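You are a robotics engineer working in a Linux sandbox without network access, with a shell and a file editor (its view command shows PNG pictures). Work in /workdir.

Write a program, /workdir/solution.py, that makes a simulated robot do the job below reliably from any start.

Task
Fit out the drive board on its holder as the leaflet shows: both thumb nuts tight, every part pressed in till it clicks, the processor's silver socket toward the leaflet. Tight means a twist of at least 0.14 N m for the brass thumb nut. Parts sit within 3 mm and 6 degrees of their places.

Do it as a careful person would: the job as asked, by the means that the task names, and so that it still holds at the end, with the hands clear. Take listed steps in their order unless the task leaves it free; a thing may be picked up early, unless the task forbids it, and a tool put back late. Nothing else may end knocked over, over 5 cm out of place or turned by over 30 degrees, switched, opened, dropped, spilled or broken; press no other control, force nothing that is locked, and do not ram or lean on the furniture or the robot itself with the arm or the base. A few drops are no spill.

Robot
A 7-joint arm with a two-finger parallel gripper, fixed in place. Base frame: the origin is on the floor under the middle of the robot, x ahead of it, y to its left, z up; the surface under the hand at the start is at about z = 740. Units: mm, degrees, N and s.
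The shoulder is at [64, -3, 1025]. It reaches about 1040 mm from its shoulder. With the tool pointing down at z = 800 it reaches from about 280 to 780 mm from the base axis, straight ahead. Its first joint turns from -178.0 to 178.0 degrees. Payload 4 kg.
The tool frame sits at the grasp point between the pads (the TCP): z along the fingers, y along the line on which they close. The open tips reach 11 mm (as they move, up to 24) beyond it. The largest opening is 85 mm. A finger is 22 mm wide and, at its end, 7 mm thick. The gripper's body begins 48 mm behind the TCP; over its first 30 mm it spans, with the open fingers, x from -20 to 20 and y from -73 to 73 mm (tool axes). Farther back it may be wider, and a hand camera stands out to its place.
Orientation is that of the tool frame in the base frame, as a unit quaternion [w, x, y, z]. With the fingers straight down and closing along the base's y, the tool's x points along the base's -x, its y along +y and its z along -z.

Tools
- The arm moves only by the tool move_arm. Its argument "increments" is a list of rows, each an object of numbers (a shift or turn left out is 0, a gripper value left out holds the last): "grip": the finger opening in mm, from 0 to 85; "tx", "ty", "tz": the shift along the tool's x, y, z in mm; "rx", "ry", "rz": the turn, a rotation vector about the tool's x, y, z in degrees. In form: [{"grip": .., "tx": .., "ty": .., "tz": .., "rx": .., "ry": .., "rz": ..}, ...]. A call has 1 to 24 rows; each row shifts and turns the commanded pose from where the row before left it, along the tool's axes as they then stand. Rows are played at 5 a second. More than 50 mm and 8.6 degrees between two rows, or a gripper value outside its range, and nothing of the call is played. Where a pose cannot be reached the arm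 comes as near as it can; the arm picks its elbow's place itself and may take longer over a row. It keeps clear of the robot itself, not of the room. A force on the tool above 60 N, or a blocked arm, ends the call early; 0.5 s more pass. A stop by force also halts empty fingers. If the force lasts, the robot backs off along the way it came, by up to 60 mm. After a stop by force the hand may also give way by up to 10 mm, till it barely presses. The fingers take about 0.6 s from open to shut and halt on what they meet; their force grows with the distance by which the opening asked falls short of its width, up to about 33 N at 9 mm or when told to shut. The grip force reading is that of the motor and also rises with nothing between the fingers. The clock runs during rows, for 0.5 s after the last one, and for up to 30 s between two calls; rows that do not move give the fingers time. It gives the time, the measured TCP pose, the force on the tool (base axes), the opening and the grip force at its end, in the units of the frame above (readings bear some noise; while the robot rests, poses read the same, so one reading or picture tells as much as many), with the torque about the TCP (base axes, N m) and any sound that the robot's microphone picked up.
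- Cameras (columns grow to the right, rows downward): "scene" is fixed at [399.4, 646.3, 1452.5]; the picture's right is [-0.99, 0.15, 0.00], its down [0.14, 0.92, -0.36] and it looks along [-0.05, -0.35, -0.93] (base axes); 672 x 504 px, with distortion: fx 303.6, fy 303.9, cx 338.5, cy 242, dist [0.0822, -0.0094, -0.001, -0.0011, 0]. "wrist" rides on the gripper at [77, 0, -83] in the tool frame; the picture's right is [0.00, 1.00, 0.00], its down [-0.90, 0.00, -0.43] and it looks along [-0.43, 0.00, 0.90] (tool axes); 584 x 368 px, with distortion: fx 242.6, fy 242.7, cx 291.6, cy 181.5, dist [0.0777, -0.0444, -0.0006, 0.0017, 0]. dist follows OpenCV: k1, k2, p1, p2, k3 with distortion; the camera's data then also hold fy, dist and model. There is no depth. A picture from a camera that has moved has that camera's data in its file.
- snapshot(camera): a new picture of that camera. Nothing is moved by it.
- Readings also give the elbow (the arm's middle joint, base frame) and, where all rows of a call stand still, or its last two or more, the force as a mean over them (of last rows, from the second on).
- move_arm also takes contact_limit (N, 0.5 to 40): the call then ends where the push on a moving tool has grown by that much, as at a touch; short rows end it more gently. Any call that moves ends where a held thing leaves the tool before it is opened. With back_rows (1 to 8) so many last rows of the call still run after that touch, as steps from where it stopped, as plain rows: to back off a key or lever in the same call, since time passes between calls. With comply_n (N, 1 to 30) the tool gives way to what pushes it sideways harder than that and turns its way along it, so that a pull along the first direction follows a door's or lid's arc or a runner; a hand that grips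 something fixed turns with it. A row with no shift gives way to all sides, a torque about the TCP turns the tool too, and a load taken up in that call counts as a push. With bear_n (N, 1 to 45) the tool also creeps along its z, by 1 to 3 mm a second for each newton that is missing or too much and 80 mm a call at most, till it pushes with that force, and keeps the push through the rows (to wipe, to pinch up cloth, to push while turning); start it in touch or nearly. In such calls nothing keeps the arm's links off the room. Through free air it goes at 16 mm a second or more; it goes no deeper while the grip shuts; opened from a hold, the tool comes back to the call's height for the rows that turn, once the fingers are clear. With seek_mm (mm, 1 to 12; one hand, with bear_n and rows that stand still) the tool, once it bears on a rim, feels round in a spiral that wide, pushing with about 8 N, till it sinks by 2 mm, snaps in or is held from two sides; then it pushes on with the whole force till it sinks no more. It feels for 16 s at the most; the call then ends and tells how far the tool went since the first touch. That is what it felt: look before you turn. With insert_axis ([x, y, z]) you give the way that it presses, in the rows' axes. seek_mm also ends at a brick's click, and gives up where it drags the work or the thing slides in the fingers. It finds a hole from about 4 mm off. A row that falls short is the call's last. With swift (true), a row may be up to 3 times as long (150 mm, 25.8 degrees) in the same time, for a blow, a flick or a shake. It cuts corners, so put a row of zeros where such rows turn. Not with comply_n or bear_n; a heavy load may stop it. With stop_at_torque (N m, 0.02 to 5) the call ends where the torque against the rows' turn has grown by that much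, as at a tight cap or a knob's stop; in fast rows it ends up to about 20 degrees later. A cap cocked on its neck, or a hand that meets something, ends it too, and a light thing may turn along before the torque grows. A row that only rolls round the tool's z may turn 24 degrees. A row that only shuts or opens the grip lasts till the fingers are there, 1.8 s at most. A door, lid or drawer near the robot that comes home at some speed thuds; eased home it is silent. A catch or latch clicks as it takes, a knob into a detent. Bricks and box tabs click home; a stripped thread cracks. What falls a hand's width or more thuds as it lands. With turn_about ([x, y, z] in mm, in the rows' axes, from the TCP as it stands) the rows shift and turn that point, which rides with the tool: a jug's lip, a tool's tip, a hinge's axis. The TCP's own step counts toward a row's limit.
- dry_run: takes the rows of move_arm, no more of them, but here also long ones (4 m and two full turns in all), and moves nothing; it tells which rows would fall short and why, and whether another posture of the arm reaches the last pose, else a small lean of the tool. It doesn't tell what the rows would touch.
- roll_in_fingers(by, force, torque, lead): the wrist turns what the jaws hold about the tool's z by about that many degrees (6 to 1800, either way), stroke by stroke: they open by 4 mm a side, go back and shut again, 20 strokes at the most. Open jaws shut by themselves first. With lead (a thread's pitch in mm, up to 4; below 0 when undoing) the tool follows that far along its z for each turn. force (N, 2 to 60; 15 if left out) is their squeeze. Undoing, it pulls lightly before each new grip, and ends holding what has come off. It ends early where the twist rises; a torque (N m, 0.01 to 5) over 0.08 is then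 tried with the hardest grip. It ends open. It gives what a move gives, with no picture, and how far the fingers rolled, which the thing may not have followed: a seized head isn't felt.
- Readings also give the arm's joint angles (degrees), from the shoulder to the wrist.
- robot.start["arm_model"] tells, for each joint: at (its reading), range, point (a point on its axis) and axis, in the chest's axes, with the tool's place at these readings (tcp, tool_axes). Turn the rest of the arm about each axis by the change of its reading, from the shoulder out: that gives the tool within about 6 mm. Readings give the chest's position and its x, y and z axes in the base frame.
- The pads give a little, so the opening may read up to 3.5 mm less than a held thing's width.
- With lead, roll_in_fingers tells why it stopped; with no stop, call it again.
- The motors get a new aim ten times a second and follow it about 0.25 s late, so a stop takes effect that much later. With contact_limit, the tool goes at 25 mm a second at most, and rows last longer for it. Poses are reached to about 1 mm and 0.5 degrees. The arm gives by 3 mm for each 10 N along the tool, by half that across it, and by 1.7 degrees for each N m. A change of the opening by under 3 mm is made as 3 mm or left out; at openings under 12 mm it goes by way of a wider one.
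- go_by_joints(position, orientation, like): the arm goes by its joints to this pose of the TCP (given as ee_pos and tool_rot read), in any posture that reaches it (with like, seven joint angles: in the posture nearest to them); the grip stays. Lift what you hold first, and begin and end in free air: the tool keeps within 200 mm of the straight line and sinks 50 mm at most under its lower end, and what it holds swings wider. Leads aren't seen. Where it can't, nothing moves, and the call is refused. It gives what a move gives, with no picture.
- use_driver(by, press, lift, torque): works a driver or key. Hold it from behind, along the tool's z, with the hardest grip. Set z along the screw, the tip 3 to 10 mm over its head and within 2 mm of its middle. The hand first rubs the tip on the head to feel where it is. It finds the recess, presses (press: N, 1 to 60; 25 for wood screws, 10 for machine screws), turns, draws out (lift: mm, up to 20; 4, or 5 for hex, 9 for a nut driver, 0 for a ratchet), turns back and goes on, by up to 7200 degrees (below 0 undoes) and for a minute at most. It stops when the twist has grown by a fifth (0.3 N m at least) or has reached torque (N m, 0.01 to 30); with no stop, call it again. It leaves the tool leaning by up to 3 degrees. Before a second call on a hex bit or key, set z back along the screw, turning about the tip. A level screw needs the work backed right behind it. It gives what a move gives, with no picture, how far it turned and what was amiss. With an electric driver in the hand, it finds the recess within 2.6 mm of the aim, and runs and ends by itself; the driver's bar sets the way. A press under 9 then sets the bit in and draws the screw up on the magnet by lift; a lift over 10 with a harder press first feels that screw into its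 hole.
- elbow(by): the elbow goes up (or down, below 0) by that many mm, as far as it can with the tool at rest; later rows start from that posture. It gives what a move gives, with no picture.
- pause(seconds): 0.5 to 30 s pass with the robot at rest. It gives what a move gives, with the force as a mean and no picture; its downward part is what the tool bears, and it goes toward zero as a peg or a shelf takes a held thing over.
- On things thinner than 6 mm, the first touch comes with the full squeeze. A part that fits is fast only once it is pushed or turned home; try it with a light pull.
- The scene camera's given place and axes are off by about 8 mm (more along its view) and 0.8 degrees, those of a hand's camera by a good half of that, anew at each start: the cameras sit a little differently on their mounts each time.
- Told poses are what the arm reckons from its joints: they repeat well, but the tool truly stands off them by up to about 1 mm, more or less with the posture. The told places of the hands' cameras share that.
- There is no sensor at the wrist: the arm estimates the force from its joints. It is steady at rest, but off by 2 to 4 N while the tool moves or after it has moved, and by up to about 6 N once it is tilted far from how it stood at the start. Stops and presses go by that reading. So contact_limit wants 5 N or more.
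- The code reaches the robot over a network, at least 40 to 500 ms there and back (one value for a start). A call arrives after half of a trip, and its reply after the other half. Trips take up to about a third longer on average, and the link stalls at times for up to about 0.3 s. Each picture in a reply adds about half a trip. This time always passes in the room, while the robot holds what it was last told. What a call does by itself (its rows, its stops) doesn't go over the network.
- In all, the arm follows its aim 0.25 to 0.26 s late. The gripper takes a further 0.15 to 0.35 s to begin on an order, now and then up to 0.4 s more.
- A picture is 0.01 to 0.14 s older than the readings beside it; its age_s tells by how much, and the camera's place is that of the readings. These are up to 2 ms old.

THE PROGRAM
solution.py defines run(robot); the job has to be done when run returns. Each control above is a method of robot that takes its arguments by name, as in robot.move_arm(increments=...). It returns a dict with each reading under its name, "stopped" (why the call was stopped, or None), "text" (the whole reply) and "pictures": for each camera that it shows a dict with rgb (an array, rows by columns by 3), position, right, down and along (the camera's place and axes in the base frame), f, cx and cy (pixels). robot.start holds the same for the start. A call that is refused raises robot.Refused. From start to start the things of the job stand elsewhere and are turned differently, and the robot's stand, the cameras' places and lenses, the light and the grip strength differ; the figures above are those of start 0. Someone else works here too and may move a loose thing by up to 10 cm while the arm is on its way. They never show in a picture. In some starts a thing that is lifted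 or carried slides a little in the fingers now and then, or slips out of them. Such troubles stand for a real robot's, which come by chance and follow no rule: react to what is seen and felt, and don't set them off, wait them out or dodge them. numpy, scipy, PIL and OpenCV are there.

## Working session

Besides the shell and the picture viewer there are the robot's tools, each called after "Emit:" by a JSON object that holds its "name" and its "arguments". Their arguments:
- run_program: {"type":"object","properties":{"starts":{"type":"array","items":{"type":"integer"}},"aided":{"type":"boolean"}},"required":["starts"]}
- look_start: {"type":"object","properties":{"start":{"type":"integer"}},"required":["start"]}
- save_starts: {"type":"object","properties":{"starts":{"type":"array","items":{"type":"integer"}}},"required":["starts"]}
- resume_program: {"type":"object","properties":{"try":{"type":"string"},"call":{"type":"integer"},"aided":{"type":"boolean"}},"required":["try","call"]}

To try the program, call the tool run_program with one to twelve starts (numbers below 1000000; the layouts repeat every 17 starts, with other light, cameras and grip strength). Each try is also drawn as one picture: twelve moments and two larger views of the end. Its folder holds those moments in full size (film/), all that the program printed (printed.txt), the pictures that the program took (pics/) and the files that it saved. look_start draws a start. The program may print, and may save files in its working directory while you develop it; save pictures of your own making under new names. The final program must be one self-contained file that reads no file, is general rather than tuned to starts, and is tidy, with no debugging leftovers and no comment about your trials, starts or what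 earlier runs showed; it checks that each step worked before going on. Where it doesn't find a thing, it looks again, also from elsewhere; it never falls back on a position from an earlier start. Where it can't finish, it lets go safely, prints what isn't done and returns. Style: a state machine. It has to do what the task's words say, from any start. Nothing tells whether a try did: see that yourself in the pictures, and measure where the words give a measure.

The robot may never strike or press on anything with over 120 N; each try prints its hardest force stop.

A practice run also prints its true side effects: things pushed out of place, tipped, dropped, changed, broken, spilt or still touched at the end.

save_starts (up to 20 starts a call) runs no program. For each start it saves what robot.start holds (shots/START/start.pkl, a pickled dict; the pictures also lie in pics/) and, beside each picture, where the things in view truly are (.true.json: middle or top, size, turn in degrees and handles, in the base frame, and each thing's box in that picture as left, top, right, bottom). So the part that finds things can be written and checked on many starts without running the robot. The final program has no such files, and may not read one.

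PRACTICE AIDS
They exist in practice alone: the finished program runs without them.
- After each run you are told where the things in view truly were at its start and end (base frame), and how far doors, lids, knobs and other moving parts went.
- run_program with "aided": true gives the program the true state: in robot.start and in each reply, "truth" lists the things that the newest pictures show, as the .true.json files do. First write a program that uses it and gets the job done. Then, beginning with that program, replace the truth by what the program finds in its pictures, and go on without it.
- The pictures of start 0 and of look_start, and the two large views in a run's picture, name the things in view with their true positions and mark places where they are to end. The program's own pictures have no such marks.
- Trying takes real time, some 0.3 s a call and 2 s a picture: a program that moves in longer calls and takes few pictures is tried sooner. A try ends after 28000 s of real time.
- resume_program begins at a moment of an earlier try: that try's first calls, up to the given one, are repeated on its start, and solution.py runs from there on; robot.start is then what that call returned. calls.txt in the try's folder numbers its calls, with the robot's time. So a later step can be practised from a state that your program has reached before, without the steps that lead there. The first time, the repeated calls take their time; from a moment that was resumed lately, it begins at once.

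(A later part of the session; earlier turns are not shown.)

```bash
cd /workdir/dev; cat src/80_job.py
```

```text
# ---------------------------------------------------------------------------
# The job, as a state machine: each state is a method that returns the next state
# ---------------------------------------------------------------------------

# Places on the table to look at, as distance and bearings from the shoulder.
SURVEYS = (((560, (56, 22, -12)), (780, (-10, 15, 40, 62)), (340, (50, -5))),
           ((450, (-25, 5, 35, 70)), (670, (72, 48, 26, 3, -22)), (860, (-5, 18, 40))))
# Heading, height and lean of the hand for the views of the holder.
ROUND_THE_HOLDER = ((-135, 170, 0), (-45, 170, 0), (45, 170, 0), (135, 170, 0), (135, 70, 0), (45, 70, 0), (-45, 70, 0),
                    (-135, 70, 0), (-90, 90, 25), (-90, 90, -35), (90, 90, -35), (90, 90, 25))
# Place along the board, and lean of the hand, for the views of the board after each step.
OVER_THE_BOARD = ((-95, 0), (0, -35), (95, 0))
CLOSE_UP, WIDE_VIEW, SURVEY_VIEW = 155, 240, 340
NUT_PITCH, NUT_TURNS, ROLL_START = 0.8, 6, 55
LIGHT_SQUEEZE, HARD_SQUEEZE, FIRM_TORQUE, ENOUGH_TORQUE = 15, 60, 0.25, 0.15
# Rising pushes, each with the size of its wiggle, that coax a part into its socket.
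COAXING = ((5, 0), (5, 2), (7, 2.5), (9, 3.5), (11, 3.5), (13, 3), (15, 2.5))
KNOB_TURNS = (0, 30, 60, 90, 120, 150, 135, 105, 75, 45, 15, -15)
# How ill a match may fit, in the first, second and last round of a search.
FLAW_LIMITS = (0.75, 0.8, 0.9)
PICKS_PER_STEP, MISHAPS_PER_STEP = 12, 10


def ring(radius, count):
    return [radius * toward(360 * index / count) for index in range(count)]


class GiveUp(Exception):
    """The present step can't be done."""


class Job:
    def __init__(self, robot):
        self.robot, self.arm = robot, Arm(robot)
        self.optics = Optics(robot.start["pictures"]["wrist"])
        self.ground, self.surveyed, self.surveys = Ground(), [], 0
        self.holder = self.board = None
        self.todo, self.done = list(STEPS), []
        self.known, self.album, self.failures = [], [], []
        self.part = self.last_seen = self.close_up = self.move = self.hold = None
        self.picks = self.mishaps = self.clicks = 0
        self.turn_known = True
        self.room = self.map_room()

    def run(self):
        state = self.begin
        while state:
            try:
                state = state()
            except (Interrupted, self.robot.Refused) as trouble:
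                print(f"Interrupted: {trouble}")
                self.mishaps += 1
                state = self.recover if self.mishaps < MISHAPS_PER_STEP else self.finish
            except GiveUp as reason:
                print(f"Giving up: {reason}")
                state = self.finish

    # What is where

    @property
    def step(self):
        return self.todo[0]

    @property
    def seat(self):
        if self.step.kind is BOARDS:
            return raised(self.holder, POST_TOP + BOARD_THICKNESS)
        return self.board @ self.step.seat

    def furniture(self):
        return [(shape, pose) for shape, pose in ((HOLDER, self.holder), (BOARD, self.board)) if pose is not None]

    def bodies(self):
        return self.furniture() + [(step.kind.shape, self.board @ step.seat) for step in self.done[1:]]

    def bodies_near(self, spot):
        return [(shape, pose) for shape, pose in self.furniture() if apart(pose[:3, 3], spot) < 190]

    def map_room(self, slack=0, with_board=True):
        bodies = [(shape, pose) for shape, pose in self.bodies() if shape is not BOARD or with_board]
        return Room(self.arm.kinematics, self.ground, self.ground.heights(bodies, self.holder, slack), self.failures)

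    # Getting about and looking

    def travel(self, pose, opening=None):
        points = hand_points(round(self.arm.opening), round(max(opening or 0, self.arm.opening)))
        if self.hold is not None:
            points = np.vstack([points, carry(self.hold, self.step.kind.shape.corners), self.held_bulk()])
        for _ in range(3):
            with contextlib.suppress(OutOfReach):
                self.arm.follow(self.room.route(self.arm.aim, pose, points) + [pose], opening=opening)
            with contextlib.suppress(OutOfReach):
                self.arm.raise_elbow()
            if self.arm.contorted:
                self.take_posture()
            elif self.arm.arrived(pose):
                return
        raise Interrupted("the arm fell short of a pose")

    def take_posture(self):
        """Rises, and goes by the joints to the usual posture high over the table."""
        kinematics = self.arm.kinematics
        with contextlib.suppress(OutOfReach):
            self.arm.move(kinematics.drawn_in(raised(self.arm.aim, max(0, TABLE + 200 - self.arm.aim[2, 3]))))
        outward = np.clip(bearing(self.arm.pose[:3, 3] - kinematics.shoulder), -20, 60)
        self.arm.by_joints(downward((*(kinematics.shoulder + 430 * toward(outward))[:2], TABLE + 270), outward))

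    def held_bulk(self):
        shape = self.step.kind.shape
        return carry(self.hold, lattice(*zip(shape.low, shape.high), 25))

    def look(self):
        view = View(self.robot.snapshot(camera="wrist")["pictures"]["wrist"], self.optics)
        self.arm.seen_at(view.hand)
        return view

    def look_at(self, spot, distance, opening=None, **how):
        self.travel(self.room.lookout(spot, distance, round(opening or self.arm.opening), self.optics.mount, **how), opening)
        return self.look()

    def look_aslant(self, spot, axis):
        """A slanting close look, along that axis if it may be."""
        def merit(pose):
            return 100 * self.room.clears(pose, 30) + min(self.arm.kinematics.leeway(pose), 30) + 50 * abs(pose[:2, 0] @ axis[:2])

        poses = [downward(spot + 90 * Z, heading, 35) for heading in range(0, 360, 30)]
        return self.look_at(spot + 8 * Z, CLOSE_UP, like=max(poses, key=merit))

    def note(self, view):
        self.ground.add(view, self.bodies())
        self.room = self.map_room()
        return view

    def look_over_table(self):
        views = []
        for distance, bearings in SURVEYS[self.surveys % len(SURVEYS)]:
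            for angle in bearings:
                spot = np.array([*(self.arm.kinematics.shoulder + distance * toward(angle))[:2], TABLE])
                views.append(self.look_at(spot, SURVEY_VIEW))
                self.ground.add(views[-1], self.bodies())
        self.surveys += 1
        self.room = self.map_room()
        return views

    def look_over_board(self):
        return [self.look_at(carry(self.board, (along, -8, 10)), WIDE_VIEW - 10, like=downward(np.zeros(3), bearing(self.board[:3, 1]), lean))
                for along, lean in OVER_THE_BOARD]

    # States: getting to know the table

    def begin(self):
        self.take_posture()
        return self.survey

    def survey(self):
        if self.surveys >= 3:
            raise GiveUp("the holder is not to be seen")
        self.surveyed += self.look_over_table()
        return self.measure_holder if self.ground.holders() else self.survey

    def measure_holder(self):
        holder = self.ground.holders()[0]
        if holder[0, 1] < 0:
            holder = holder @ turn(Z, 180)
        self.holder, views = holder, []
        self.ground.wipe(HOLDER, holder, 8)
        self.room = self.map_room()
        for heading, height, lean in ROUND_THE_HOLDER:
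            pose = downward(holder[:3, 3] + height * Z, bearing(holder[:3, 3] - self.arm.kinematics.shoulder) + heading, lean)
            if self.room.clears(pose, 85):
                self.travel(pose)
                views.append(self.look())
        self.holder, error = calibrate(views + [view for view in self.surveyed if view.shows(holder[:3, 3], -20)], holder)
        if len(views) < 6 or error > 0.6:
            self.holder, self.optics.mount = None, TOLD_MOUNT
            return self.survey
        self.ground = Ground()
        for view in self.surveyed + views[:4]:
            self.ground.add(view, self.bodies())
        self.ground.wipe(HOLDER, self.holder, 4)
        self.room = self.map_room()
        return self.find

    # States: finding the step's part

    def find(self):
        if self.step.kind is BOARDS:
            return self.find_board
        for spot, limit in self.leads():
            with contextlib.suppress(OutOfReach):
                pose = self.examine(spot, limit)
                if pose is not None:
                    self.part, self.last_seen = pose, carry(pose, self.step.kind.shape.middle)
                    self.turn_known = self.step.kind is not BUZZERS
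                    return self.plan
        raise GiveUp(f"the {self.step.name} is not to be seen")

    def find_board(self):
        self.board = None
        views = self.surveyed if self.last_seen is None else [self.look_at(np.array([*self.last_seen[:2], TABLE]), SURVEY_VIEW + 40)]
        for _ in range(3):
            for guess in boards_in(views):
                view = self.look_at(guess[:3, 3], WIDE_VIEW + 20)
                pose = search_board(view, raised(guess, BOARD_THICKNESS))
                if pose is not None:
                    self.part = self.board = pose
                    self.last_seen = pose[:3, 3]
                    self.ground.wipe(BOARD, pose, 6)
                    self.note(view)
                    return self.plan
            views = self.look_over_table()
        raise GiveUp("the board is not to be seen")

    def leads(self):
        """Places where the part may lie, the likeliest first, each with the flaw that a match there may have.

        When they run out, the table is looked over again."""
        kind = self.step.kind
        if self.last_seen is not None:
            yield self.last_seen, FLAW_LIMITS[0]
            for swing in (0, 90):
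                self.note(self.look_at(self.last_seen, WIDE_VIEW + 40, swing=swing))
        yield from [(spot, FLAW_LIMITS[0]) for spot, other in self.known if other is kind]
        centre, reach = (self.holder[:3, 3], 340) if self.last_seen is None else (self.last_seen, 130)
        for attempt, limit in enumerate(FLAW_LIMITS):
            if attempt > 0:
                self.look_over_table()
                reach = 340
            tried = [spot for spot, other in self.known if other is not kind and attempt == 0]
            for _ in range(8 + 8 * (kind.colour in ("black", "white"))):
                spots = [spot for spot in self.ground.candidates(kind.colour, self.holder, centre, reach)
                         if all(apart(spot, other) > 16 for other in tried)]
                if not spots:
                    break
                tried.append(spots[0])
                yield spots[0], limit

    def examine(self, spot, limit):
        """Looks closely at a spot; returns the pose of the step's part if that is what lies there.

        A knob that has tumbled is as grey as the table from above, and only shows from the side."""
        kind = self.step.kind
        self.known = [(place, other) for place, other in self.known if apart(place, spot) > 12]
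        handled, spot = self.last_seen is not None, np.array([*spot[:2], TABLE])
        if handled and kind is KNOBS:
            view = self.close_up = self.look_aslant(spot, Z)
        else:
            view = self.close_up = self.note(self.look_at(spot, CLOSE_UP))
            spot = self.ground.middle(spot, kind.colour, norm(kind.shape.high - kind.shape.low) / 2)
        if spot is None:
            return None
        rivals = [other for other in RIVALS if other is not kind and self.ground.hints(spot, other.colour)]
        if carry(inverse(self.holder), spot)[0] > NEIGHBOUR_DISTANCE:
            limit = min(limit, 0.7)
        expected = self.part if self.part is not None and apart(carry(self.part, kind.shape.middle), spot) < 10 else None
        matches = recognise(view, self.bodies_near(spot), spot, kind, rivals, expected, handled)
        if not matches:
            return None
        best = matches[0]
        if best.flaw > (1 if expected is not None else limit if handled or lies_as_usual(best) else limit - 0.45):
            return None
        if best.kind is not kind:
            self.known.append((spot, best.kind))
            return None
        if kind.same_side(best.pose, expected) if expected is not None else lies_as_usual(best) and not handled:
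            return best.pose
        return self.second_look(spot, [match.pose for match in matches if match.kind is kind][:5])

    def second_look(self, spot, poses):
        """Decides between the likeliest poses of a part that has tumbled, by a slanting look at it."""
        kind, bodies = self.step.kind, self.bodies_near(spot)
        views = [self.look_aslant(spot, poses[0][:3, 2]), self.close_up]
        matches = judge(views, bodies, spot, [(kind, polish(views, bodies, kind, pose)) for pose in poses])
        return matches[0].pose if matches else poses[0]

    # States: taking it

    def plan(self):
        self.picks += 1
        if self.picks > PICKS_PER_STEP:
            raise GiveUp(f"the {self.step.name} won't go in")
        self.move = self.choose_move()
        if not self.move.to_seat:
            self.note(self.look_at(self.move.goal[:3, 3], WIDE_VIEW))
            self.move = self.choose_move()
        return self.pick

    def choose_move(self):
        kind = self.step.kind
        self.ground.wipe(kind.shape, self.part, 5)
        self.ground.remember()
        for slack in (0, 2, 5):
            self.room = self.map_room(slack)
            room = self.map_room(slack, with_board=False) if kind is BOARDS else self.room
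            move = Planner(room, kind, self.seat, self.holder).next_move(self.part, self.turn_known)
            if move:
                return move
        raise GiveUp(f"there is no way to take the {self.step.name}")

    def pick(self):
        kind, grasp, part = self.step.kind, self.move.grasp, self.move.part
        view = self.look_at(carry(part, kind.shape.middle), WIDE_VIEW - 50 if kind is BOARDS else CLOSE_UP,
                            spread_for(grasp.width), like=part @ grasp.tool)
        part = self.still_there(view, part)
        if part is None:
            return self.find
        self.take(part, np.ptp(carry(part, kind.shape.corners)[:, 2]) < 8)
        if kind is BOARDS:
            self.board = None
            self.room = self.map_room()
        elif self.move.to_seat:
            self.hold = shift(self.slide(self.look())[0] * X) @ self.hold
        if self.move.to_seat:
            return self.align
        return self.read_pins if not self.turn_known and on_end(part) and shows_pins(grasp) else self.set_down

    def take(self, part, by_touch=False):
        """Closes the fingers on the part in that pose; with by_touch, at the height at which they feel the table."""
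        grasp = self.move.grasp
        tool = part @ grasp.tool
        self.failures.append(tool)
        self.travel(backed(tool, 24))
        if by_touch:
            lift = self.feel_table(tool, grasp.width)
            tool, part = raised(tool, lift), raised(part, lift)
        else:
            self.arm.settle(tool, 0.3 if self.move.to_seat else 0.6, contact_limit=12)
            if self.arm.pose[2, 3] > tool[2, 3] + 2:
                raise Interrupted("the fingers stand on something")
        with contextlib.suppress(Interrupted):
            self.arm.grip(grasp.width - 4)
        self.arm.grip(0)
        if not -(2 if self.move.to_seat else 0.6 * grasp.width) < self.arm.opening - grasp.width < 2.5:
            raise Interrupted(f"the fingers did not close on the {self.step.name}")
        self.failures.pop()
        self.hold = nudge(difference(self.arm.pose, tool) * (1, 0, 1, 0, 1, 0)) @ inverse(grasp.tool)
        self.move = self.move._replace(part=part)

    def slide(self, view):
        """How far the held part shows off its place along the pads, and by how much tilted."""
        shape = self.step.kind.shape
        seen = held_pose(view, shape, self.hold, self.arm.opening)
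        return (carry(seen, shape.middle) - carry(self.hold, shape.middle))[0], rotation_vector(seen @ inverse(self.hold))[1]

    def still_there(self, view, part):
        """The part's pose as the last look before the grasp shows it; None if it has been moved."""
        kind = self.step.kind
        if kind is BOARDS:
            pose, _ = locate_board(view, part, (2, 2, 1, 0.3, 0.3, 1))
            return pose if shows_board(view, pose) else None
        spot = carry(part, kind.shape.middle)
        bodies = self.bodies_near(spot)
        pose = polish([view], bodies, kind, part)
        matches = judge([view], bodies, np.array([*spot[:2], TABLE]), [(kind, pose)])
        if not matches or matches[0].flaw > 1 or norm(difference(part, pose)[:3]) > 3.5:
            return None
        return pose if -view.camera[2, 2] > 0.8 else polish([view, self.close_up], bodies, kind, part)

    def feel_table(self, tool, width):
        """Lowers the open fingers round a flat part till they touch the table, and lifts them just off it.

        Returns how much higher than expected the table is."""
        lowest = carry(tool, hand_points(width, width))[:, 2].min() - TABLE
        self.arm.settle(raised(tool, 3), 0.5, contact_limit=12)
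        self.arm.rise(-6, step=2)
        touch = self.arm.pose[2, 3] + (tip_reach(width) - tip_reach(spread_for(width))) * -tool[2, 2]
        lift = touch + lowest - tool[2, 3]
        if abs(lift) > 2.5:
            raise Interrupted("the fingers stand on something")
        self.arm.rise(touch + lowest - self.arm.aim[2, 3])
        return lift

    # States: leaving it on the table

    def set_down(self):
        self.leave(self.move.goal)
        return self.find

    def read_pins(self):
        """Finds how a round part is turned, from its pins against the bare table, and sets it down."""
        goal = self.move.goal
        for swing in (0, 60, -60):
            view = self.look_at(np.array([*goal[:2, 3], TABLE]), WIDE_VIEW, swing=swing, rise=-0.2)
            yaw, match = turn_of_pins(view, self.hold, self.arm.opening)
            if match > 0.75:
                self.leave(goal)
                self.part, self.turn_known = goal @ turn(Z, yaw), True
                return self.plan
        raise Interrupted("the buzzer's pins do not show")

    def leave(self, goal):
        tool = goal @ self.move.grasp.tool
        self.travel(raised(tool, 24))
        self.arm.lower(raised(tool, -1), 12)
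        self.part = raised(goal, TABLE - carry(goal, self.step.kind.shape.corners)[:, 2].min())
        self.last_seen = carry(goal, self.step.kind.shape.middle)
        if self.step.kind is BOARDS:
            self.board = goal
        self.let_go()

    def let_go(self, spare=SPREAD):
        self.hold = None
        self.arm.grip(min(self.arm.opening + spare, 85))
        self.room = self.map_room()

    # States: fitting it

    def align(self):
        """Looks at the seat, and at the part in the fingers, from the posture in which it will go in."""
        kind = self.step.kind
        tool = self.move.goal @ inverse(self.hold)
        if kind is BOARDS:
            self.travel(raised(tool, 35))
            view = self.look()
            across = abs(self.hold[1, :3])
            pose, _ = locate_board(view, view.hand @ self.hold, np.r_[3 - 2.7 * across, 0.1 + 3 * across], searches=(8, 4, 2.5))
            if not shows_board(view, pose) or norm(difference(view.hand @ self.hold, pose)[3:]) > 4:
                raise Interrupted("the board has slid in the fingers")
            self.hold = inverse(view.hand) @ pose
            return self.insert
        goal = inverse(self.board) @ self.move.goal
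        view = self.look_at(self.seat[:3, 3], CLOSE_UP, like=tool)
        slide, tilt = self.slide(view)
        if abs(slide) > 1.3 or (abs(tilt) > 8 and kind is not BUZZERS):
            raise Interrupted(f"the {self.step.name} has slid in the fingers")
        board, share = locate_board(view, self.board, (1.5, 1.5, 0.5, 0.1, 0.1, 0.2), self.standing())
        if share > 0.4:
            self.board = board
        self.move = self.move._replace(goal=self.board @ goal)
        return self.insert

    def standing(self):
        """The solids of the fitted parts, by their sockets."""
        return {tuple(step.seat[:2, 3].astype(int)): shifted(step.kind.shape.solids, *step.seat[:3, 3]) for step in self.done[1:]}

    def insert(self):
        """Tries the part at its seat and at places close by. The knob, whose bore is hidden, is also tried at other turns."""
        kind, goal = self.step.kind, self.move.goal
        self.travel(raised(goal @ inverse(self.hold), kind.entry + 10))
        self.clicks = self.arm.clicks
        if kind is KNOBS:
            sense = -1 if self.arm.joints[6] > 0 else 1
            for angle, offset in zip(KNOB_TURNS, [np.zeros(3)] * 6 + ring(1, 6)):
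                self.move = self.move._replace(goal=goal @ turn(Z, sense * angle))
                if self.sinks(shift(offset) @ self.move.goal, COAXING[:4], 3.2):
                    return self.press
        elif any(self.sinks(shift(offset) @ goal, COAXING, 2.2) for offset in [np.zeros(3)] + ring(1.7, 4)):
            return {BOARDS: self.lay_board, NUTS: self.leave_on_stud}.get(kind, self.press)
        raise Interrupted(f"the {self.step.name} does not find its seat")

    def sinks(self, place, pushes, depth):
        """Sets the part on a place and wiggles it under rising pushes. Lifts it off again unless it goes in that deep."""
        kind, tool = self.step.kind, place @ inverse(self.hold)
        self.arm.settle(raised(tool, kind.entry + 2), 0.35, 0.2 if kind is BOARDS else 0.5, 3)
        self.arm.rise(-2.5)
        for force, wiggle in pushes:
            self.bear(tool, min(self.height(), kind.entry), force, wiggle)
            if self.height() < kind.entry - 3.2:
                break
        if self.height() < kind.entry - depth or self.clicked:
            return True
        self.arm.follow([self.arm.pose, raised(self.arm.pose, 5)])
        return False

    @property
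    def clicked(self):
        return self.arm.clicks > self.clicks

    def height(self):
        """How far the held part is over its seat."""
        return (self.arm.pose @ self.hold)[2, 3] - self.move.goal[2, 3]

    def bear(self, tool, height, force, wiggle=0):
        self.arm.bear(raised(tool, height), force, wiggle, self.seat[:3, 3] + height * Z)

    def push(self, tool, forces, wiggle):
        """Pushes down harder and harder till it clicks, sees the part home, and takes the push off."""
        for force in forces:
            home = self.clicked
            self.bear(tool, self.arm.pose[2, 3] - tool[2, 3], force, 0 if home or force == forces[0] else wiggle)
            if home:
                break
        self.arm.move(self.arm.pose)

    def lay_board(self):
        tool = self.move.goal @ inverse(self.hold)
        for wiggle in (0, 1.5, 2.5):
            self.bear(tool, max(0, self.height() - 8), 6, wiggle)
            if self.height() < 1.5:
                break
        if self.height() > 3:
            raise Interrupted("the board sticks on the studs")
        self.arm.move(self.arm.pose)
        self.board = self.seat
        self.let_go()
        view = self.look_at(self.board[:3, 3], WIDE_VIEW - 40)
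        board, share = locate_board(view, self.board, (2, 2, 2, 2, 2, 1))
        error = difference(self.seat, board)
        if share < 0.5 or norm(error[:3]) > 2.5 or norm(error[3:]) > 2:
            self.board = board
            raise Interrupted("the board is not down on its posts")
        self.board = self.seat @ nudge(error * (1, 1, 0, 0, 0, 1))
        return self.next_step

    def leave_on_stud(self):
        self.bear(self.move.goal @ inverse(self.hold), 5, 6)
        self.arm.move(self.arm.pose)
        self.let_go()
        return self.tighten

    def tighten(self):
        """Runs the nut down, turns it as firmly as the fingers can, and checks the twist that it takes."""
        tool = self.move.goal @ self.move.grasp.tool
        self.last_seen = self.seat[:3, 3]
        tool = tool @ turn(Z, self.arm.kinematics.joints(tool)[6] - ROLL_START)
        for turns_left in range(NUT_TURNS, 0, -2):
            self.arm.roll(raised(tool, NUT_PITCH * turns_left - 1), 720, LIGHT_SQUEEZE, FIRM_TORQUE, NUT_PITCH)
        for _ in range(8):
            self.arm.roll(tool, 140, HARD_SQUEEZE, FIRM_TORQUE, NUT_PITCH)
            if self.arm.roll(tool, 45, HARD_SQUEEZE, ENOUGH_TORQUE, NUT_PITCH):
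                return self.next_step
        raise GiveUp(f"the {self.step.name} does not get tight")

    def press(self):
        self.push(self.move.goal @ inverse(self.hold), (13, 16, 19, 22), 1.5)
        self.let_go(6)
        return self.next_step if self.clicked else self.press_with_tips

    def press_with_tips(self):
        goal, kind = self.move.goal, self.step.kind
        tips = downward(carry(goal, (0, 0, kind.shape.high[2] + tip_reach(0))), bearing(goal[:3, 1]) + 180)
        self.travel(raised(tips, 25))
        self.arm.grip(0)
        self.arm.settle(raised(tips, kind.entry + 2), 0.5)
        self.arm.lower(raised(tips, -1), 6)
        self.push(tips, (12, 18, 25, 32, 36), 1)
        if not self.clicked:
            raise GiveUp(f"the {self.step.name} does not click")
        return self.next_step

    def next_step(self):
        self.done.append(self.todo.pop(0))
        print(f"Fitted: {self.done[-1].name}")
        self.part = self.last_seen = self.move = None
        self.picks, self.mishaps, self.clicks = 0, 0, self.arm.clicks
        self.album, self.failures = [], []
        self.room = self.map_room()
        if not self.todo:
            return self.finish
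        self.album = self.look_over_board()
        return self.find

    # States: when something has gone wrong, and the end

    def recover(self):
        """Puts what is still held back on the table, or else lets go, and looks for the part anew."""
        if self.hold is not None:
            self.arm.grip(0)
            if self.arm.opening > 2:
                self.leave(self.move.part)
                return self.find
            self.last_seen = self.arm.pose[:3, 3]
        self.let_go()
        with contextlib.suppress(Interrupted):
            self.arm.move(self.arm.kinematics.drawn_in(backed(self.arm.aim, 30)))
        return self.survey if self.holder is None else self.check_board if self.album else self.find

    def check_board(self):
        """Looks whether the part has fallen on the board, or stands in its seat."""
        kind, views = self.step.kind, []
        for earlier in self.album:
            self.travel(earlier.hand)
            views.append(self.look())
        match = stray_match(views, self.album, kind, self.board, BOARD.solids + sum(self.standing().values(), []))
        if match is None or match.flaw > 0.75:
            return self.find
        self.part, self.last_seen = match.pose, carry(match.pose, kind.shape.middle)
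        if (abs(carry(inverse(self.holder), self.last_seen)[:2]) > HOLDER_SIZE / 2 + 12).any():
            self.part = None
            return self.find
        off = difference(self.seat, self.part)
        if self.move and self.move.to_seat and norm(off[:2]) < 2 and off[2] < kind.entry - 2 and self.part[2, 2] > 0.98:
            self.travel(raised(self.move.goal @ self.move.grasp.tool, 30), spread_for(self.move.grasp.width))
            return self.tighten if kind is NUTS else self.next_step if self.clicked else self.press_with_tips
        return self.retrieve

    def retrieve(self):
        """Takes a stray part off the board and leaves it on the table."""
        self.move = Planner(self.room, self.step.kind, self.seat, self.holder).retrieval(self.part)
        if self.move is None:
            raise GiveUp(f"the {self.step.name} lies on the board where the fingers can't get at it")
        self.travel(raised(backed(self.part @ self.move.grasp.tool, 24), 25), spread_for(self.move.grasp.width))
        self.take(self.part)
        self.move = self.move._replace(part=self.move.goal)
        self.leave(self.move.goal)
        self.part = None
        return self.find

    def finish(self):
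        try:
            if self.hold is not None:
                self.leave(self.move.part)
            self.arm.move(self.arm.kinematics.drawn_in(raised(self.arm.aim, 60)))
            self.travel(downward(self.arm.kinematics.shoulder + 420 * toward(45) - 60 * Z, 45), 85)
        except (Interrupted, self.robot.Refused) as trouble:
            print(f"Interrupted: {trouble}")
        print("Not done: " + ", ".join(step.name for step in self.todo) if self.todo else "All steps are done.")


def run(robot):
    Job(robot).run()
```

```bash
cd /workdir/dev; cat src/40_arm.py src/70_room.py
```

```text
# ---------------------------------------------------------------------------
# The arm
# ---------------------------------------------------------------------------

class Kinematics:
    """The arm with its elbow up and its third joint at zero."""

    def __init__(self, start):
        model = start["arm_model"]
        points = np.array(model["point"], float)
        self.shoulder = np.array([*points[0, :2], points[1, 2]]) + start["chest position"]
        self.upper, self.fore = norm(points[3] - points[1]), norm(points[5] - points[3])
        self.hand = norm(model["tcp"] - points[5])
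        self.reach = self.upper + self.fore - 6

    def wrist(self, pose):
        return pose[:3, 3] - self.hand * pose[:3, 2] - self.shoulder

    def joints(self, pose):
        """Swing, lean, third joint, elbow, twist, bend and roll for a tool pose."""
        wrist = self.wrist(pose)
        span = min(norm(wrist), self.reach)
        elbow = np.arccos(max(-1, (span ** 2 - self.upper ** 2 - self.fore ** 2) / (2 * self.upper * self.fore)))
        lean = np.arctan2(np.hypot(*wrist[:2]), wrist[2]) - np.arctan2(self.fore * np.sin(elbow),
                                                                       self.upper + self.fore * np.cos(elbow))
        swing, lean, elbow = bearing(wrist), np.degrees(lean), np.degrees(elbow)
        rest = (turn(Z, swing) @ turn(Y, lean + elbow)).T @ pose @ turn(Z, 180)
        twist, bend = -bearing(rest[:2, 2]), angle_between(rest[:3, 2], Z)
        return np.array([swing, lean, 0.0, elbow, twist, bend, -bearing([-rest[2, 0], rest[2, 1]])])

    def leeway(self, pose):
        """How far a pose stays from the nearest limit of comfortable reach, in degrees or mm; below 0 beyond it."""
        wrist = self.wrist(pose)
        swing, _, _, _, twist, bend, roll = self.joints(pose)
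        return min(norm(wrist) - 255, self.reach - norm(wrist), norm(wrist[:2]) - 150, 120 - abs(swing),
                   bend - 18, 112 - bend, 135 - abs(twist), 160 - abs(roll))

    def drawn_in(self, pose, distance=0.0):
        """The pose moved toward the robot by a distance, and farther if it is out of reach."""
        wrist = self.wrist(pose)
        excess = norm(wrist[:2]) - np.sqrt(self.reach ** 2 - wrist[2] ** 2)
        return shift(-max(distance, excess) * unit(wrist[:2]), 0) @ pose

    def pose(self, joints):
        swing, lean, _, elbow, twist, bend, roll = joints
        return (shift(self.shoulder) @ turn(Z, swing) @ turn(Y, lean) @ shift(0, 0, self.upper) @ turn(Y, elbow)
                @ shift(0, 0, self.fore) @ turn(Z, -twist) @ turn(Y, bend) @ turn(Z, 180 - roll) @ shift(0, 0, self.hand))

    def sweep(self, start, end):
        """Tool poses along the even change of the joints from one pose to another."""
        start, end = self.joints(start), self.joints(end)
        return [self.pose(joints) for joints in np.linspace(start, end, int(np.abs(end - start).max() / 6) + 2)]


def downward(position, heading, lean=0.0):
    """Fingers down with the camera toward heading; a positive lean tips the fingertips away from the camera's side."""
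    return shift(position) @ turn(Z, heading) @ turn(X, 180) @ turn(Y, -lean)


def lean_of(tool):
    return np.degrees(np.arctan2(-tool[2, 0], -tool[2, 2]))


def tip_reach(opening):
    """How far the fingertips reach beyond the TCP."""
    return np.sqrt(57.5 ** 2 - (opening / 2 - 5.5) ** 2) - 34


PAD = 11.0
# A finger's sections: from and to how far behind the tip, thickness and half width.
FINGER = ((0, 8, 7, PAD), (8, 20, 12, PAD), (20, 37, 17, PAD), (37, 60, 32, 20))


@functools.cache
def hand_points(width, opening):
    """Points of the hand, in the tool's frame, with fingers that are about to close from an opening to a width."""
    tip = tip_reach(width)
    finger = np.vstack([lattice((-half, half), (opening / 2, opening / 2 + thick), (tip - far, tip - near), half / 2)
                        for near, far, thick, half in FINGER])
    wrist = [45 * toward(angle) - Z * back for angle in range(0, 360, 20) for back in range(70, 380, 18)]
    return np.vstack([finger, finger * (1, -1, 1), lattice((-20, 20), (-73, 73), (-78, -48), 14), wrist,
                      lattice((45, 88), (-26, 26), (-110, -78), 14)])


JOINT_STIFFNESS = 750e3
# A level wiggle of unit size, as shifts and turns.
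SWAYS = [np.sin(2 * np.pi * row / np.array([9, 6.5, 1, 1, 1, 4.6])) * (1, 0.8, 0, 0, 0, 0.5) for row in range(1, 19)]


class Interrupted(Exception):
    """A move ended early, or a check on it failed."""


class OutOfReach(Interrupted):
    """The hand can't get to a place."""


class Arm:
    """The robot's controls, with the commanded pose (aim), the last readings and a count of the clicks heard."""

    def __init__(self, robot):
        self.robot = robot
        self.kinematics = Kinematics(robot.start)
        self.offset, self.samples, self.clicks = np.zeros(3), 0, 0
        self.take(robot.start)
        self.aim = self.pose

    def take(self, reply):
        w, *xyz = reply["tool_rot"]
        self.pose = shift(reply["ee_pos"] + self.offset)
        self.pose[:3, :3] = Rotation.from_quat([*xyz, w]).as_matrix()
        self.opening, self.force, self.elbow = reply["gripper_width"], np.array(reply["force"]), np.array(reply["elbow"])
        self.joints = np.array(reply["joint angles"])
        self.clicks += any(sound in str(reply.get("heard")) for sound in ("snap", "click"))
        return reply

    def seen_at(self, pose):
        """Takes the camera's steadier word for the present pose, and keeps the readings in step with it."""
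        self.samples = min(self.samples + 1, 8)
        change = (pose[:3, 3] - self.pose[:3, 3]) / self.samples
        self.offset, self.aim, self.pose = self.offset + change, shift(change) @ self.aim, pose

    def check(self, reply):
        if self.take(reply)["stopped"] or "out of reach" in reply.get("text", ""):
            self.aim = self.pose
            raise Interrupted(reply["stopped"]) if reply["stopped"] else OutOfReach("a pose is out of reach")

    def play(self, rows, **options):
        for first in range(0, len(rows), 24):
            self.check(self.robot.move_arm(increments=rows[first:first + 24], **options))

    def follow(self, poses, step=45.0, opening=None, **options):
        """Moves through the poses along straight lines. A pose that is given twice is a short halt."""
        rows = []
        for pose in poses:
            gap = difference(self.aim, pose)
            count = int(max(norm(gap[:3]) / step, norm(gap[3:]) / 8.0)) + 1
            start = self.aim
            for share in np.arange(1, count + 1) / count:
                here = start @ nudge(gap * share)
                rows.append(dict(zip(("tx", "ty", "tz", "rx", "ry", "rz"), difference(self.aim, here).round(4).tolist())))
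                self.aim = here
        if opening is not None:
            rows[0]["grip"] = float(opening)
        self.play(rows, **options)

    def arrived(self, pose):
        """Whether the tool is in the pose that it was sent to. Keeps the aim in step with the readings."""
        error = difference(pose, self.pose)
        near = norm(error[:3]) < 3 and norm(error[3:]) < 2
        self.aim = self.aim @ nudge(difference(self.aim, self.pose) * (0.25 if near else 1))
        return near

    def move(self, pose, **options):
        self.follow([pose], **options)

    def rise(self, height, **options):
        self.move(raised(self.aim, height), **options)

    def grip(self, opening):
        self.play([{"grip": float(opening)}])

    def settle(self, pose, tolerance=0.3, twist=0.4, tries=4, **options):
        """Moves to a pose and works the joints' sticking out of the error."""
        self.move(pose, **options)
        for _ in range(tries):
            error = difference(self.pose, pose)
            if norm((pose[:3, 3] - self.pose[:3, 3]) * (1, 1, 0.4)) < tolerance and norm(error[3:]) < twist:
                break
            self.move(self.aim @ nudge(0.7 * error))

    def lower(self, pose, force):
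        """Moves to a pose, or as far as the first touch of that force."""
        with contextlib.suppress(Interrupted):
            self.move(pose, contact_limit=force)

    def bear(self, pose, force, wiggle=0.0, pivot=None):
        """Pushes straight down with about that force on what holds the tool in this pose, with a wiggle about a pivot.

        The shoulder and the elbow give upward and outward under the push, so the aim lies downward and inward."""
        levers = [pose[:3, 3] - joint for joint in (self.kinematics.shoulder, self.elbow)]
        give = sum(np.r_[-0.75 * lever[2] * lever[:2], lever[:2] @ lever[:2]] for lever in levers) / JOINT_STIFFNESS
        aim = shift(-force * give) @ pose
        self.follow([aim] + [moved_about(aim, pivot, wiggle * sway) for sway in SWAYS if wiggle] + [aim], step=3.5)

    def raise_elbow(self):
        """The elbow wanders sideways as the hand turns; this brings it back to where it is planned to be."""
        if abs(self.joints[2]) > 15:
            self.check(self.robot.elbow(by=200))

    @property
    def contorted(self):
        """Whether the wrist has flipped over, or the elbow is stuck far to one side."""
        return self.joints[5] < 0 or abs(self.joints[2]) > 45

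    def by_joints(self, pose):
        *xyz, w = Rotation.from_matrix(pose[:3, :3]).as_quat().tolist()
        self.check(self.robot.go_by_joints(position=(pose[:3, 3] - self.offset).tolist(), orientation=[w, *xyz],
                                           like=self.kinematics.joints(pose).tolist()))
        self.aim = pose

    def spin_to(self, pose):
        """Turns about the tool's z to the heading of a pose, the way round that the last joint allows."""
        rough = self.joints[6] - self.kinematics.joints(pose)[6]
        angle = rough + wrap(difference(self.aim, pose)[5] - rough)
        self.follow([self.aim @ turn(Z, angle * share) for share in (1 / 3, 2 / 3, 1)])

    def roll(self, pose, degrees, squeeze, torque, pitch):
        """Turns what stands between the fingers in this pose; returns whether that torque was reached."""
        self.spin_to(pose)
        self.settle(pose, 0.4)
        reply = self.take(self.robot.roll_in_fingers(by=degrees, force=squeeze, torque=torque, lead=pitch))
        self.aim = self.pose
        self.spin_to(pose)
        if self.opening < 10:
            raise Interrupted(reply["stopped"])
        return "rose to the torque" in str(reply["stopped"])


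# ---------------------------------------------------------------------------
# Where the hand can go
# ---------------------------------------------------------------------------

TIGHT, LOOSE, WIDE = 1, 4, 14
SPREAD = 9.0


def spread_for(width):
    """The opening with which the fingers go round a part."""
    return width + SPREAD


def backed(tool, distance):
    """The tool drawn back upward in the plane of its pads."""
    return shift(distance * unit(Z - tool[2, 1] * tool[:3, 1])) @ tool


class Room:
    """The heights of everything on the table, widened by several margins, and the tool poses in which a grasp has failed."""

    def __init__(self, kinematics, ground, heights, failures):
        self.kinematics, self.ground, self.failures = kinematics, ground, failures
        self.maps = {margin: cv2.dilate(heights, np.ones((2 * margin + 1,) * 2)) for margin in (TIGHT, LOOSE, WIDE)}
        self.maps[WIDE] = np.maximum(self.maps[WIDE], TABLE + PART_HEIGHT)

    def gap(self, pose, points, margin):
        """The least height of these points of the hand over what stands below them."""
        points = carry(pose, points)
        return float((points[:, 2] - self.maps[margin][tuple(self.ground.cells(points).T)]).min())

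    def strain(self, tool, width):
        """How awkward it is to take or leave a part with the tool in this pose; infinite where it can't be done."""
        if abs(tool[2, 1]) > 0.45 or not -64 < lean_of(tool) < 46:
            return np.inf
        leeway = min(self.kinematics.leeway(tool), self.kinematics.leeway(raised(tool, max(10, TABLE + 90 - tool[2, 3]))))
        points = hand_points(width, spread_for(width))
        if leeway < 0 or self.gap(tool, points, TIGHT) < 0:
            return np.inf
        failed = sum(norm(difference(tool, other)) < 20 for other in self.failures)
        return np.clip(-0.4 * self.gap(tool, points, LOOSE), 0, 5) + max(0, 20 - leeway) / 5 + 15 * failed

    def admits(self, tool, width):
        """Whether the open fingers can come down to this pose, and close there."""
        way = [self.gap(backed(tool, back), hand_points(width, spread_for(width)), TIGHT) for back in (0, 6, 12, 24)]
        return min(*way, self.gap(tool, hand_points(width, width + 3), TIGHT)) >= 0

    def clears(self, pose, opening):
        return self.kinematics.leeway(pose) > 0 and self.gap(pose, hand_points(opening, opening), WIDE) > 4

    def lookout(self, spot, distance, opening, mount, like=None, swing=0, rise=0.3):
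        """A pose from which the camera has a spot in the free part of its picture.

        It is turned like the given pose if that can be, and otherwise looks as nearly from above as may be."""
        outward = bearing(spot - self.kinematics.shoulder) + swing
        options = [(70 * scale + abs(slant) + abs(turned) / 20, scale, downward(np.zeros(3), outward + turned, slant - 9), rise)
                   for scale in (1, 1.15, 1.35, 1.7) for slant in (0, -11, 11, -21, -31) for turned in range(-135, 136, 45)]
        if like is not None:
            options += [(scale - rise, scale, placed(like, np.zeros(3)), rise)
                        for scale in (1, 1.1, 1.25, 1.45) for rise in (0.25, 0.15, 0.08)]
        for _, scale, facing, rise in sorted(options, key=lambda option: option[0]):
            pose = shift(spot - carry(facing @ mount, unit([0, -rise, 1]) * distance * scale)) @ facing
            if self.clears(pose, opening):
                return pose
        raise OutOfReach("there is no room to look at a place")

    def route(self, start, end, points):
        """Poses from start to end: straight up, across by the joints over everything, and straight down."""
        sweep = self.kinematics.sweep(start, end)
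        shares = np.linspace(0, 1, len(sweep))
        best = np.inf, None
        for inward in (0, 50, 110):
            path = [self.kinematics.drawn_in(placed(pose, (*pose[:2, 3], start[2, 3] + share * (end[2, 3] - start[2, 3]))),
                                             inward * np.sin(np.pi * share)) for pose, share in zip(sweep, shares)]
            checked = [a @ nudge(difference(a, b) * share) for a, b in zip(path, path[1:]) for share in np.arange(4) / 4]
            lifts = [(pose[2, 3], 10 - self.gap(pose, points, WIDE)) for pose in checked + [end]]
            level = max([height + lift for height, lift in lifts if lift > 0], default=TABLE)
            if level < best[0] - 25:
                best = level, [self.kinematics.drawn_in(raised(pose, max(0, level - pose[2, 3]))) for pose in path]
            if level < TABLE + 130:
                break
        path = best[1]
        return path[:1] * (2 if path[0][2, 3] > start[2, 3] + 2 else 0) + path[1:] + path[-1:] + [end]

    def free_spots(self, start, end):
        """Bare places within easy reach, those most on the way from start to end first."""
        bare = cv2.distanceTransform((self.maps[TIGHT][::4, ::4] <= TABLE).astype(np.uint8), cv2.DIST_L2, 3) * 4
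        spots = [(self.ground.spot(4 * row, 4 * column), bare[row, column])
                 for row, column in np.argwhere(bare[::5, ::5] > 28) * 5]
        spots = [(apart(spot, start) + apart(spot, end) / 2 - 4 * min(free, 55), spot) for spot, free in spots
                 if 400 < apart(spot, self.kinematics.shoulder) < 700]
        picked = []
        for _, spot in sorted(spots, key=lambda entry: entry[0]):
            if all(apart(spot, other) > 45 for other in picked):
                picked.append(spot)
                yield spot


# ---------------------------------------------------------------------------
# Planning a part's next move
# ---------------------------------------------------------------------------

# A part is taken in one pose and left in another: in its seat, or on the table where it is easier to take again.
Move = namedtuple("Move", "cost grasp part goal to_seat")


def cheapest(options):
    return min(options, key=lambda option: option[0], default=(np.inf, None))


def pinches(shape, across, along, rests, cost, lifts=(0, 5)):
    """Grasps that close and point along these axes of a part, and stay over the plane z = 0 with the part in each of rests.

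    The less of the part's faces lies between the pads, the more a grasp costs."""
    extent = shape.corners @ across
    touched = shape.corners[(extent > extent.max() - 0.3) | (extent < extent.min() + 0.3)]
    faces = lattice(*zip(touched.min(0), touched.max(0)), 2)
    tool = shift(faces.mean(0) + across * ((extent.min() + extent.max()) / 2 - faces.mean(0) @ across))
    tool[:3, :3] = np.c_[np.cross(across, along), across, along]
    x, _, z = carry(inverse(tool), faces).T
    floors = [min(1.8, np.ptp(shape.corners @ rest[2, :3]) / 9) for rest in rests]
    for offset, lift in itertools.product(np.arange(-9, 9.1, 1.5), lifts):
        corners = carry(tool, [(offset - PAD, 0, 0), (offset + PAD, 0, 0)])
        depth = min(10, *[(carry(rest, corners)[:, 2].min() - floor - lift) / -(rest[2, :3] @ along)
                          for rest, floor in zip(rests, floors)])
        overlap = np.mean((abs(x - offset) < PAD) & (z < depth))
        if overlap > 0.12:
            yield Grasp(tool @ shift(offset, 0, depth - tip_reach(np.ptp(extent))), round(np.ptp(extent), 1),
                        cost + 14 * (1 - np.sqrt(overlap)) + abs(offset) / 8 + lift / 5)


def level_axes(pose):
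    """The part's axes that lie about level, made quite level, with how much closing along each counts against a plan."""
    up = pose[2, :3]
    return [(side * unit(axis - up * (axis @ up)), cost) for axis, cost in ((X, 0), (Y, 0), (Z, 8)) for side in (1, -1)
            if abs(axis @ up) < 0.3]


def shifting_grasps(kind, pose):
    """(grasp, rest) pairs that carry a part as it lies. One that is hemmed in may have to be taken askew."""
    up, rest = pose[2, :3], kind.resting(pose)
    axes = level_axes(pose)
    axes += [(carry(turn(up, angle), axes[0][0]), 14 + abs(wrap(4 * angle)) / 30) for angle in range(0, 360, 15) if angle % 90]
    for (across, cost), lean in itertools.product(axes, (0, -10, 10, -20, 20, -30, 30, -40, 40)):
        for grasp in pinches(kind.shape, across, carry(turn(across, -lean), -up), [rest], cost + abs(lean) / 4):
            yield grasp, rest


def showing_grasps(kind, pose):
    """Those of the shifting grasps that show the part's pins to the camera."""
    return [(grasp, rest) for grasp, rest in shifting_grasps(kind, pose) if shows_pins(grasp)]


def shows_pins(grasp):
    return 25 < lean_of(grasp.tool) < 45


def tipping_grasps(kind, pose):
    """(grasp, rest) pairs that tip a part about the closing axis onto a side from which it is nearer to being fitted.

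    Where the table leaves the fingers no room for that, the part is let go a little over it."""
    up = pose[2, :3]
    rests = {tuple(np.round((rest @ twin)[2, :3], 2) + 0): kind.resting(rest @ twin)
             for rest in kind.rests + kind.topples for twin in kind.twins if kind.slant(rest) < kind.slant(pose) - 30}
    for rest, (across, cost) in itertools.product(rests.values(), level_axes(pose)):
        angle = np.degrees(np.arctan2(np.cross(up, rest[2, :3]) @ across, up @ rest[2, :3]))
        if abs(rest[2, :3] @ across) < 0.05 and abs(angle) < 108:
            camera_low = min(44, abs(angle) / 2)
            along = carry(turn(across, -camera_low if angle < 0 else angle - camera_low), -up)
            ways = [(grasp, raised(rest, drop)) for drop in (0, 6) for grasp in
                    pinches(kind.shape, across, along, [kind.resting(pose), raised(rest, drop)], cost + kind.slant(rest) / 5 + 3 * drop)]
            yield from sorted(ways, key=lambda way: way[0].cost)[:1]


def stray_grasps(kind, pose):
    """Grasps of a part that lies at any slant among other things. The closing line may be more level than the part's axis."""
    up, rest = pose[2, :3], kind.resting(pose)
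    axes = [(Z, 8), (-Z, 8)] + [(toward(angle), 14 * (angle % 90 > 0 and not kind.is_round)) for angle in range(0, 360, 15)]
    for axis, cost in axes:
        slope = 90 - angle_between(axis, up)
        for tilt in {0, 5 * round(np.clip(slope, -25, 25) / 5)} if abs(slope) < 45 else ():
            across = carry(turn(unit(np.cross(axis, up)), tilt - slope), axis)
            for lean in (0, -15, 15, -30, 30, -45):
                along = carry(turn(across, -lean), unit(across * (across @ up) - up))
                yield from pinches(kind.shape, across, along, [rest], cost + abs(slope - tilt) / 2 + abs(tilt) / 8 + abs(lean) / 6,
                                   (0, 3, 6, 9, 12))


class Planner:
    """Finds the move that brings a part nearest to its seat."""

    def __init__(self, room, kind, seat, board):
        self.room, self.kind, self.seat, self.fits = room, kind, seat, []
        for grasp in kind.grasps:
            cost, goal = cheapest((room.strain(raised(seat @ twin @ grasp.tool, 3.5), grasp.width)
                                   + (seat @ twin @ grasp.tool)[:3, 0] @ (seat - board)[:3, 3] / 25, seat @ twin)
                                  for twin in kind.twins)
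            if cost < np.inf:
                self.fits.append((grasp._replace(cost=grasp.cost + cost), goal))

    def taking(self, pose, grasp, any_turn=False):
        """The cost of a grasp, and the one of the part's equivalent poses that it is best taken in."""
        turns = SPINS if any_turn else self.kind.twins
        twins = [pose @ twin for twin in turns if on_end(pose) or not self.kind.is_round] or [pose]
        return cheapest((grasp.cost + self.room.strain(twin @ grasp.tool, grasp.width) + max(0, -50 - lean_of(twin @ grasp.tool)),
                         twin) for twin in twins)

    def next_move(self, pose, turn_known=True):
        move = cheapest(Move(cost, grasp, part, goal, True) for grasp, goal in self.fits if turn_known
                        for cost, part in [self.taking(pose, grasp)])
        if move[0] == np.inf and self.kind is not BOARDS:
            ways = tipping_grasps if turn_known or self.kind.slant(pose) > 10 else showing_grasps
            picks = self.picks(pose, ways) or self.picks(pose, shifting_grasps)
            move = cheapest(move for pick in picks for move in self.by_the_table(*pick, self.following(pick[3])))
        return move if move[0] < np.inf else None

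    def retrieval(self, pose):
        """The move that takes a stray part off the board and leaves it on the table."""
        grasps = (grasp for grasp in sorted(stray_grasps(self.kind, pose), key=lambda grasp: grasp.cost)
                  if self.room.strain(pose @ grasp.tool, grasp.width) < np.inf and self.room.admits(pose @ grasp.tool, grasp.width))
        picks = [(grasp.cost + self.room.strain(pose @ grasp.tool, grasp.width), grasp) for grasp in itertools.islice(grasps, 40)]
        moves = (move for cost, grasp in sorted(picks, key=lambda pick: pick[0])
                 for move in self.by_the_table(cost, grasp, pose, raised(self.kind.resting(pose), 1), None))
        return next(moves, None)

    def picks(self, pose, ways):
        """The few best of these ways to take the part."""
        picks = {}
        for grasp, rest in sorted(ways(self.kind, pose), key=lambda way: way[0].cost):
            key = tuple(np.round(grasp.tool[:3, :3].ravel(), 2) + 0)
            if key not in picks and len(picks) < 5:
                cost, part = self.taking(pose, grasp, self.kind.is_round)
                if cost < np.inf:
                    picks[key] = cost, grasp, part, rest
        return list(picks.values())

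    def following(self, rest):
        """The best grasps for the move after the one that leaves the part on that side."""
        grasps = [grasp for grasp, _ in (self.fits if self.kind.slant(rest) < 10 else tipping_grasps(self.kind, rest))]
        return sorted(grasps, key=lambda grasp: grasp.cost)[:6 if self.kind.is_round else 20]

    def by_the_table(self, cost, grasp, part, rest, following):
        """Moves that leave the part on a bare spot, in a pose that allows one of the following grasps if these are given."""
        moves, joints = [], self.room.kinematics.joints
        for spot in self.room.free_spots(part[:3, 3], self.seat[:3, 3]):
            goals = [shift(spot) @ turn(Z, yaw) @ rest for yaw in range(0, 360, 12)]
            goals = [(self.room.strain(goal @ grasp.tool, grasp.width), goal) for goal in goals]
            total, goal = cheapest((strain + norm(joints(goal @ grasp.tool) - joints(part @ grasp.tool)) / 40
                                    + (0 if following is None else cheapest(self.taking(goal, then) for then in following)[0]), goal)
                                   for strain, goal in goals if strain < np.inf)
            if total < np.inf:
                moves.append(Move(cost + total + len(moves) / 2, grasp, part, goal, False))
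            if len(moves) == 4:
                break
        return moves
```

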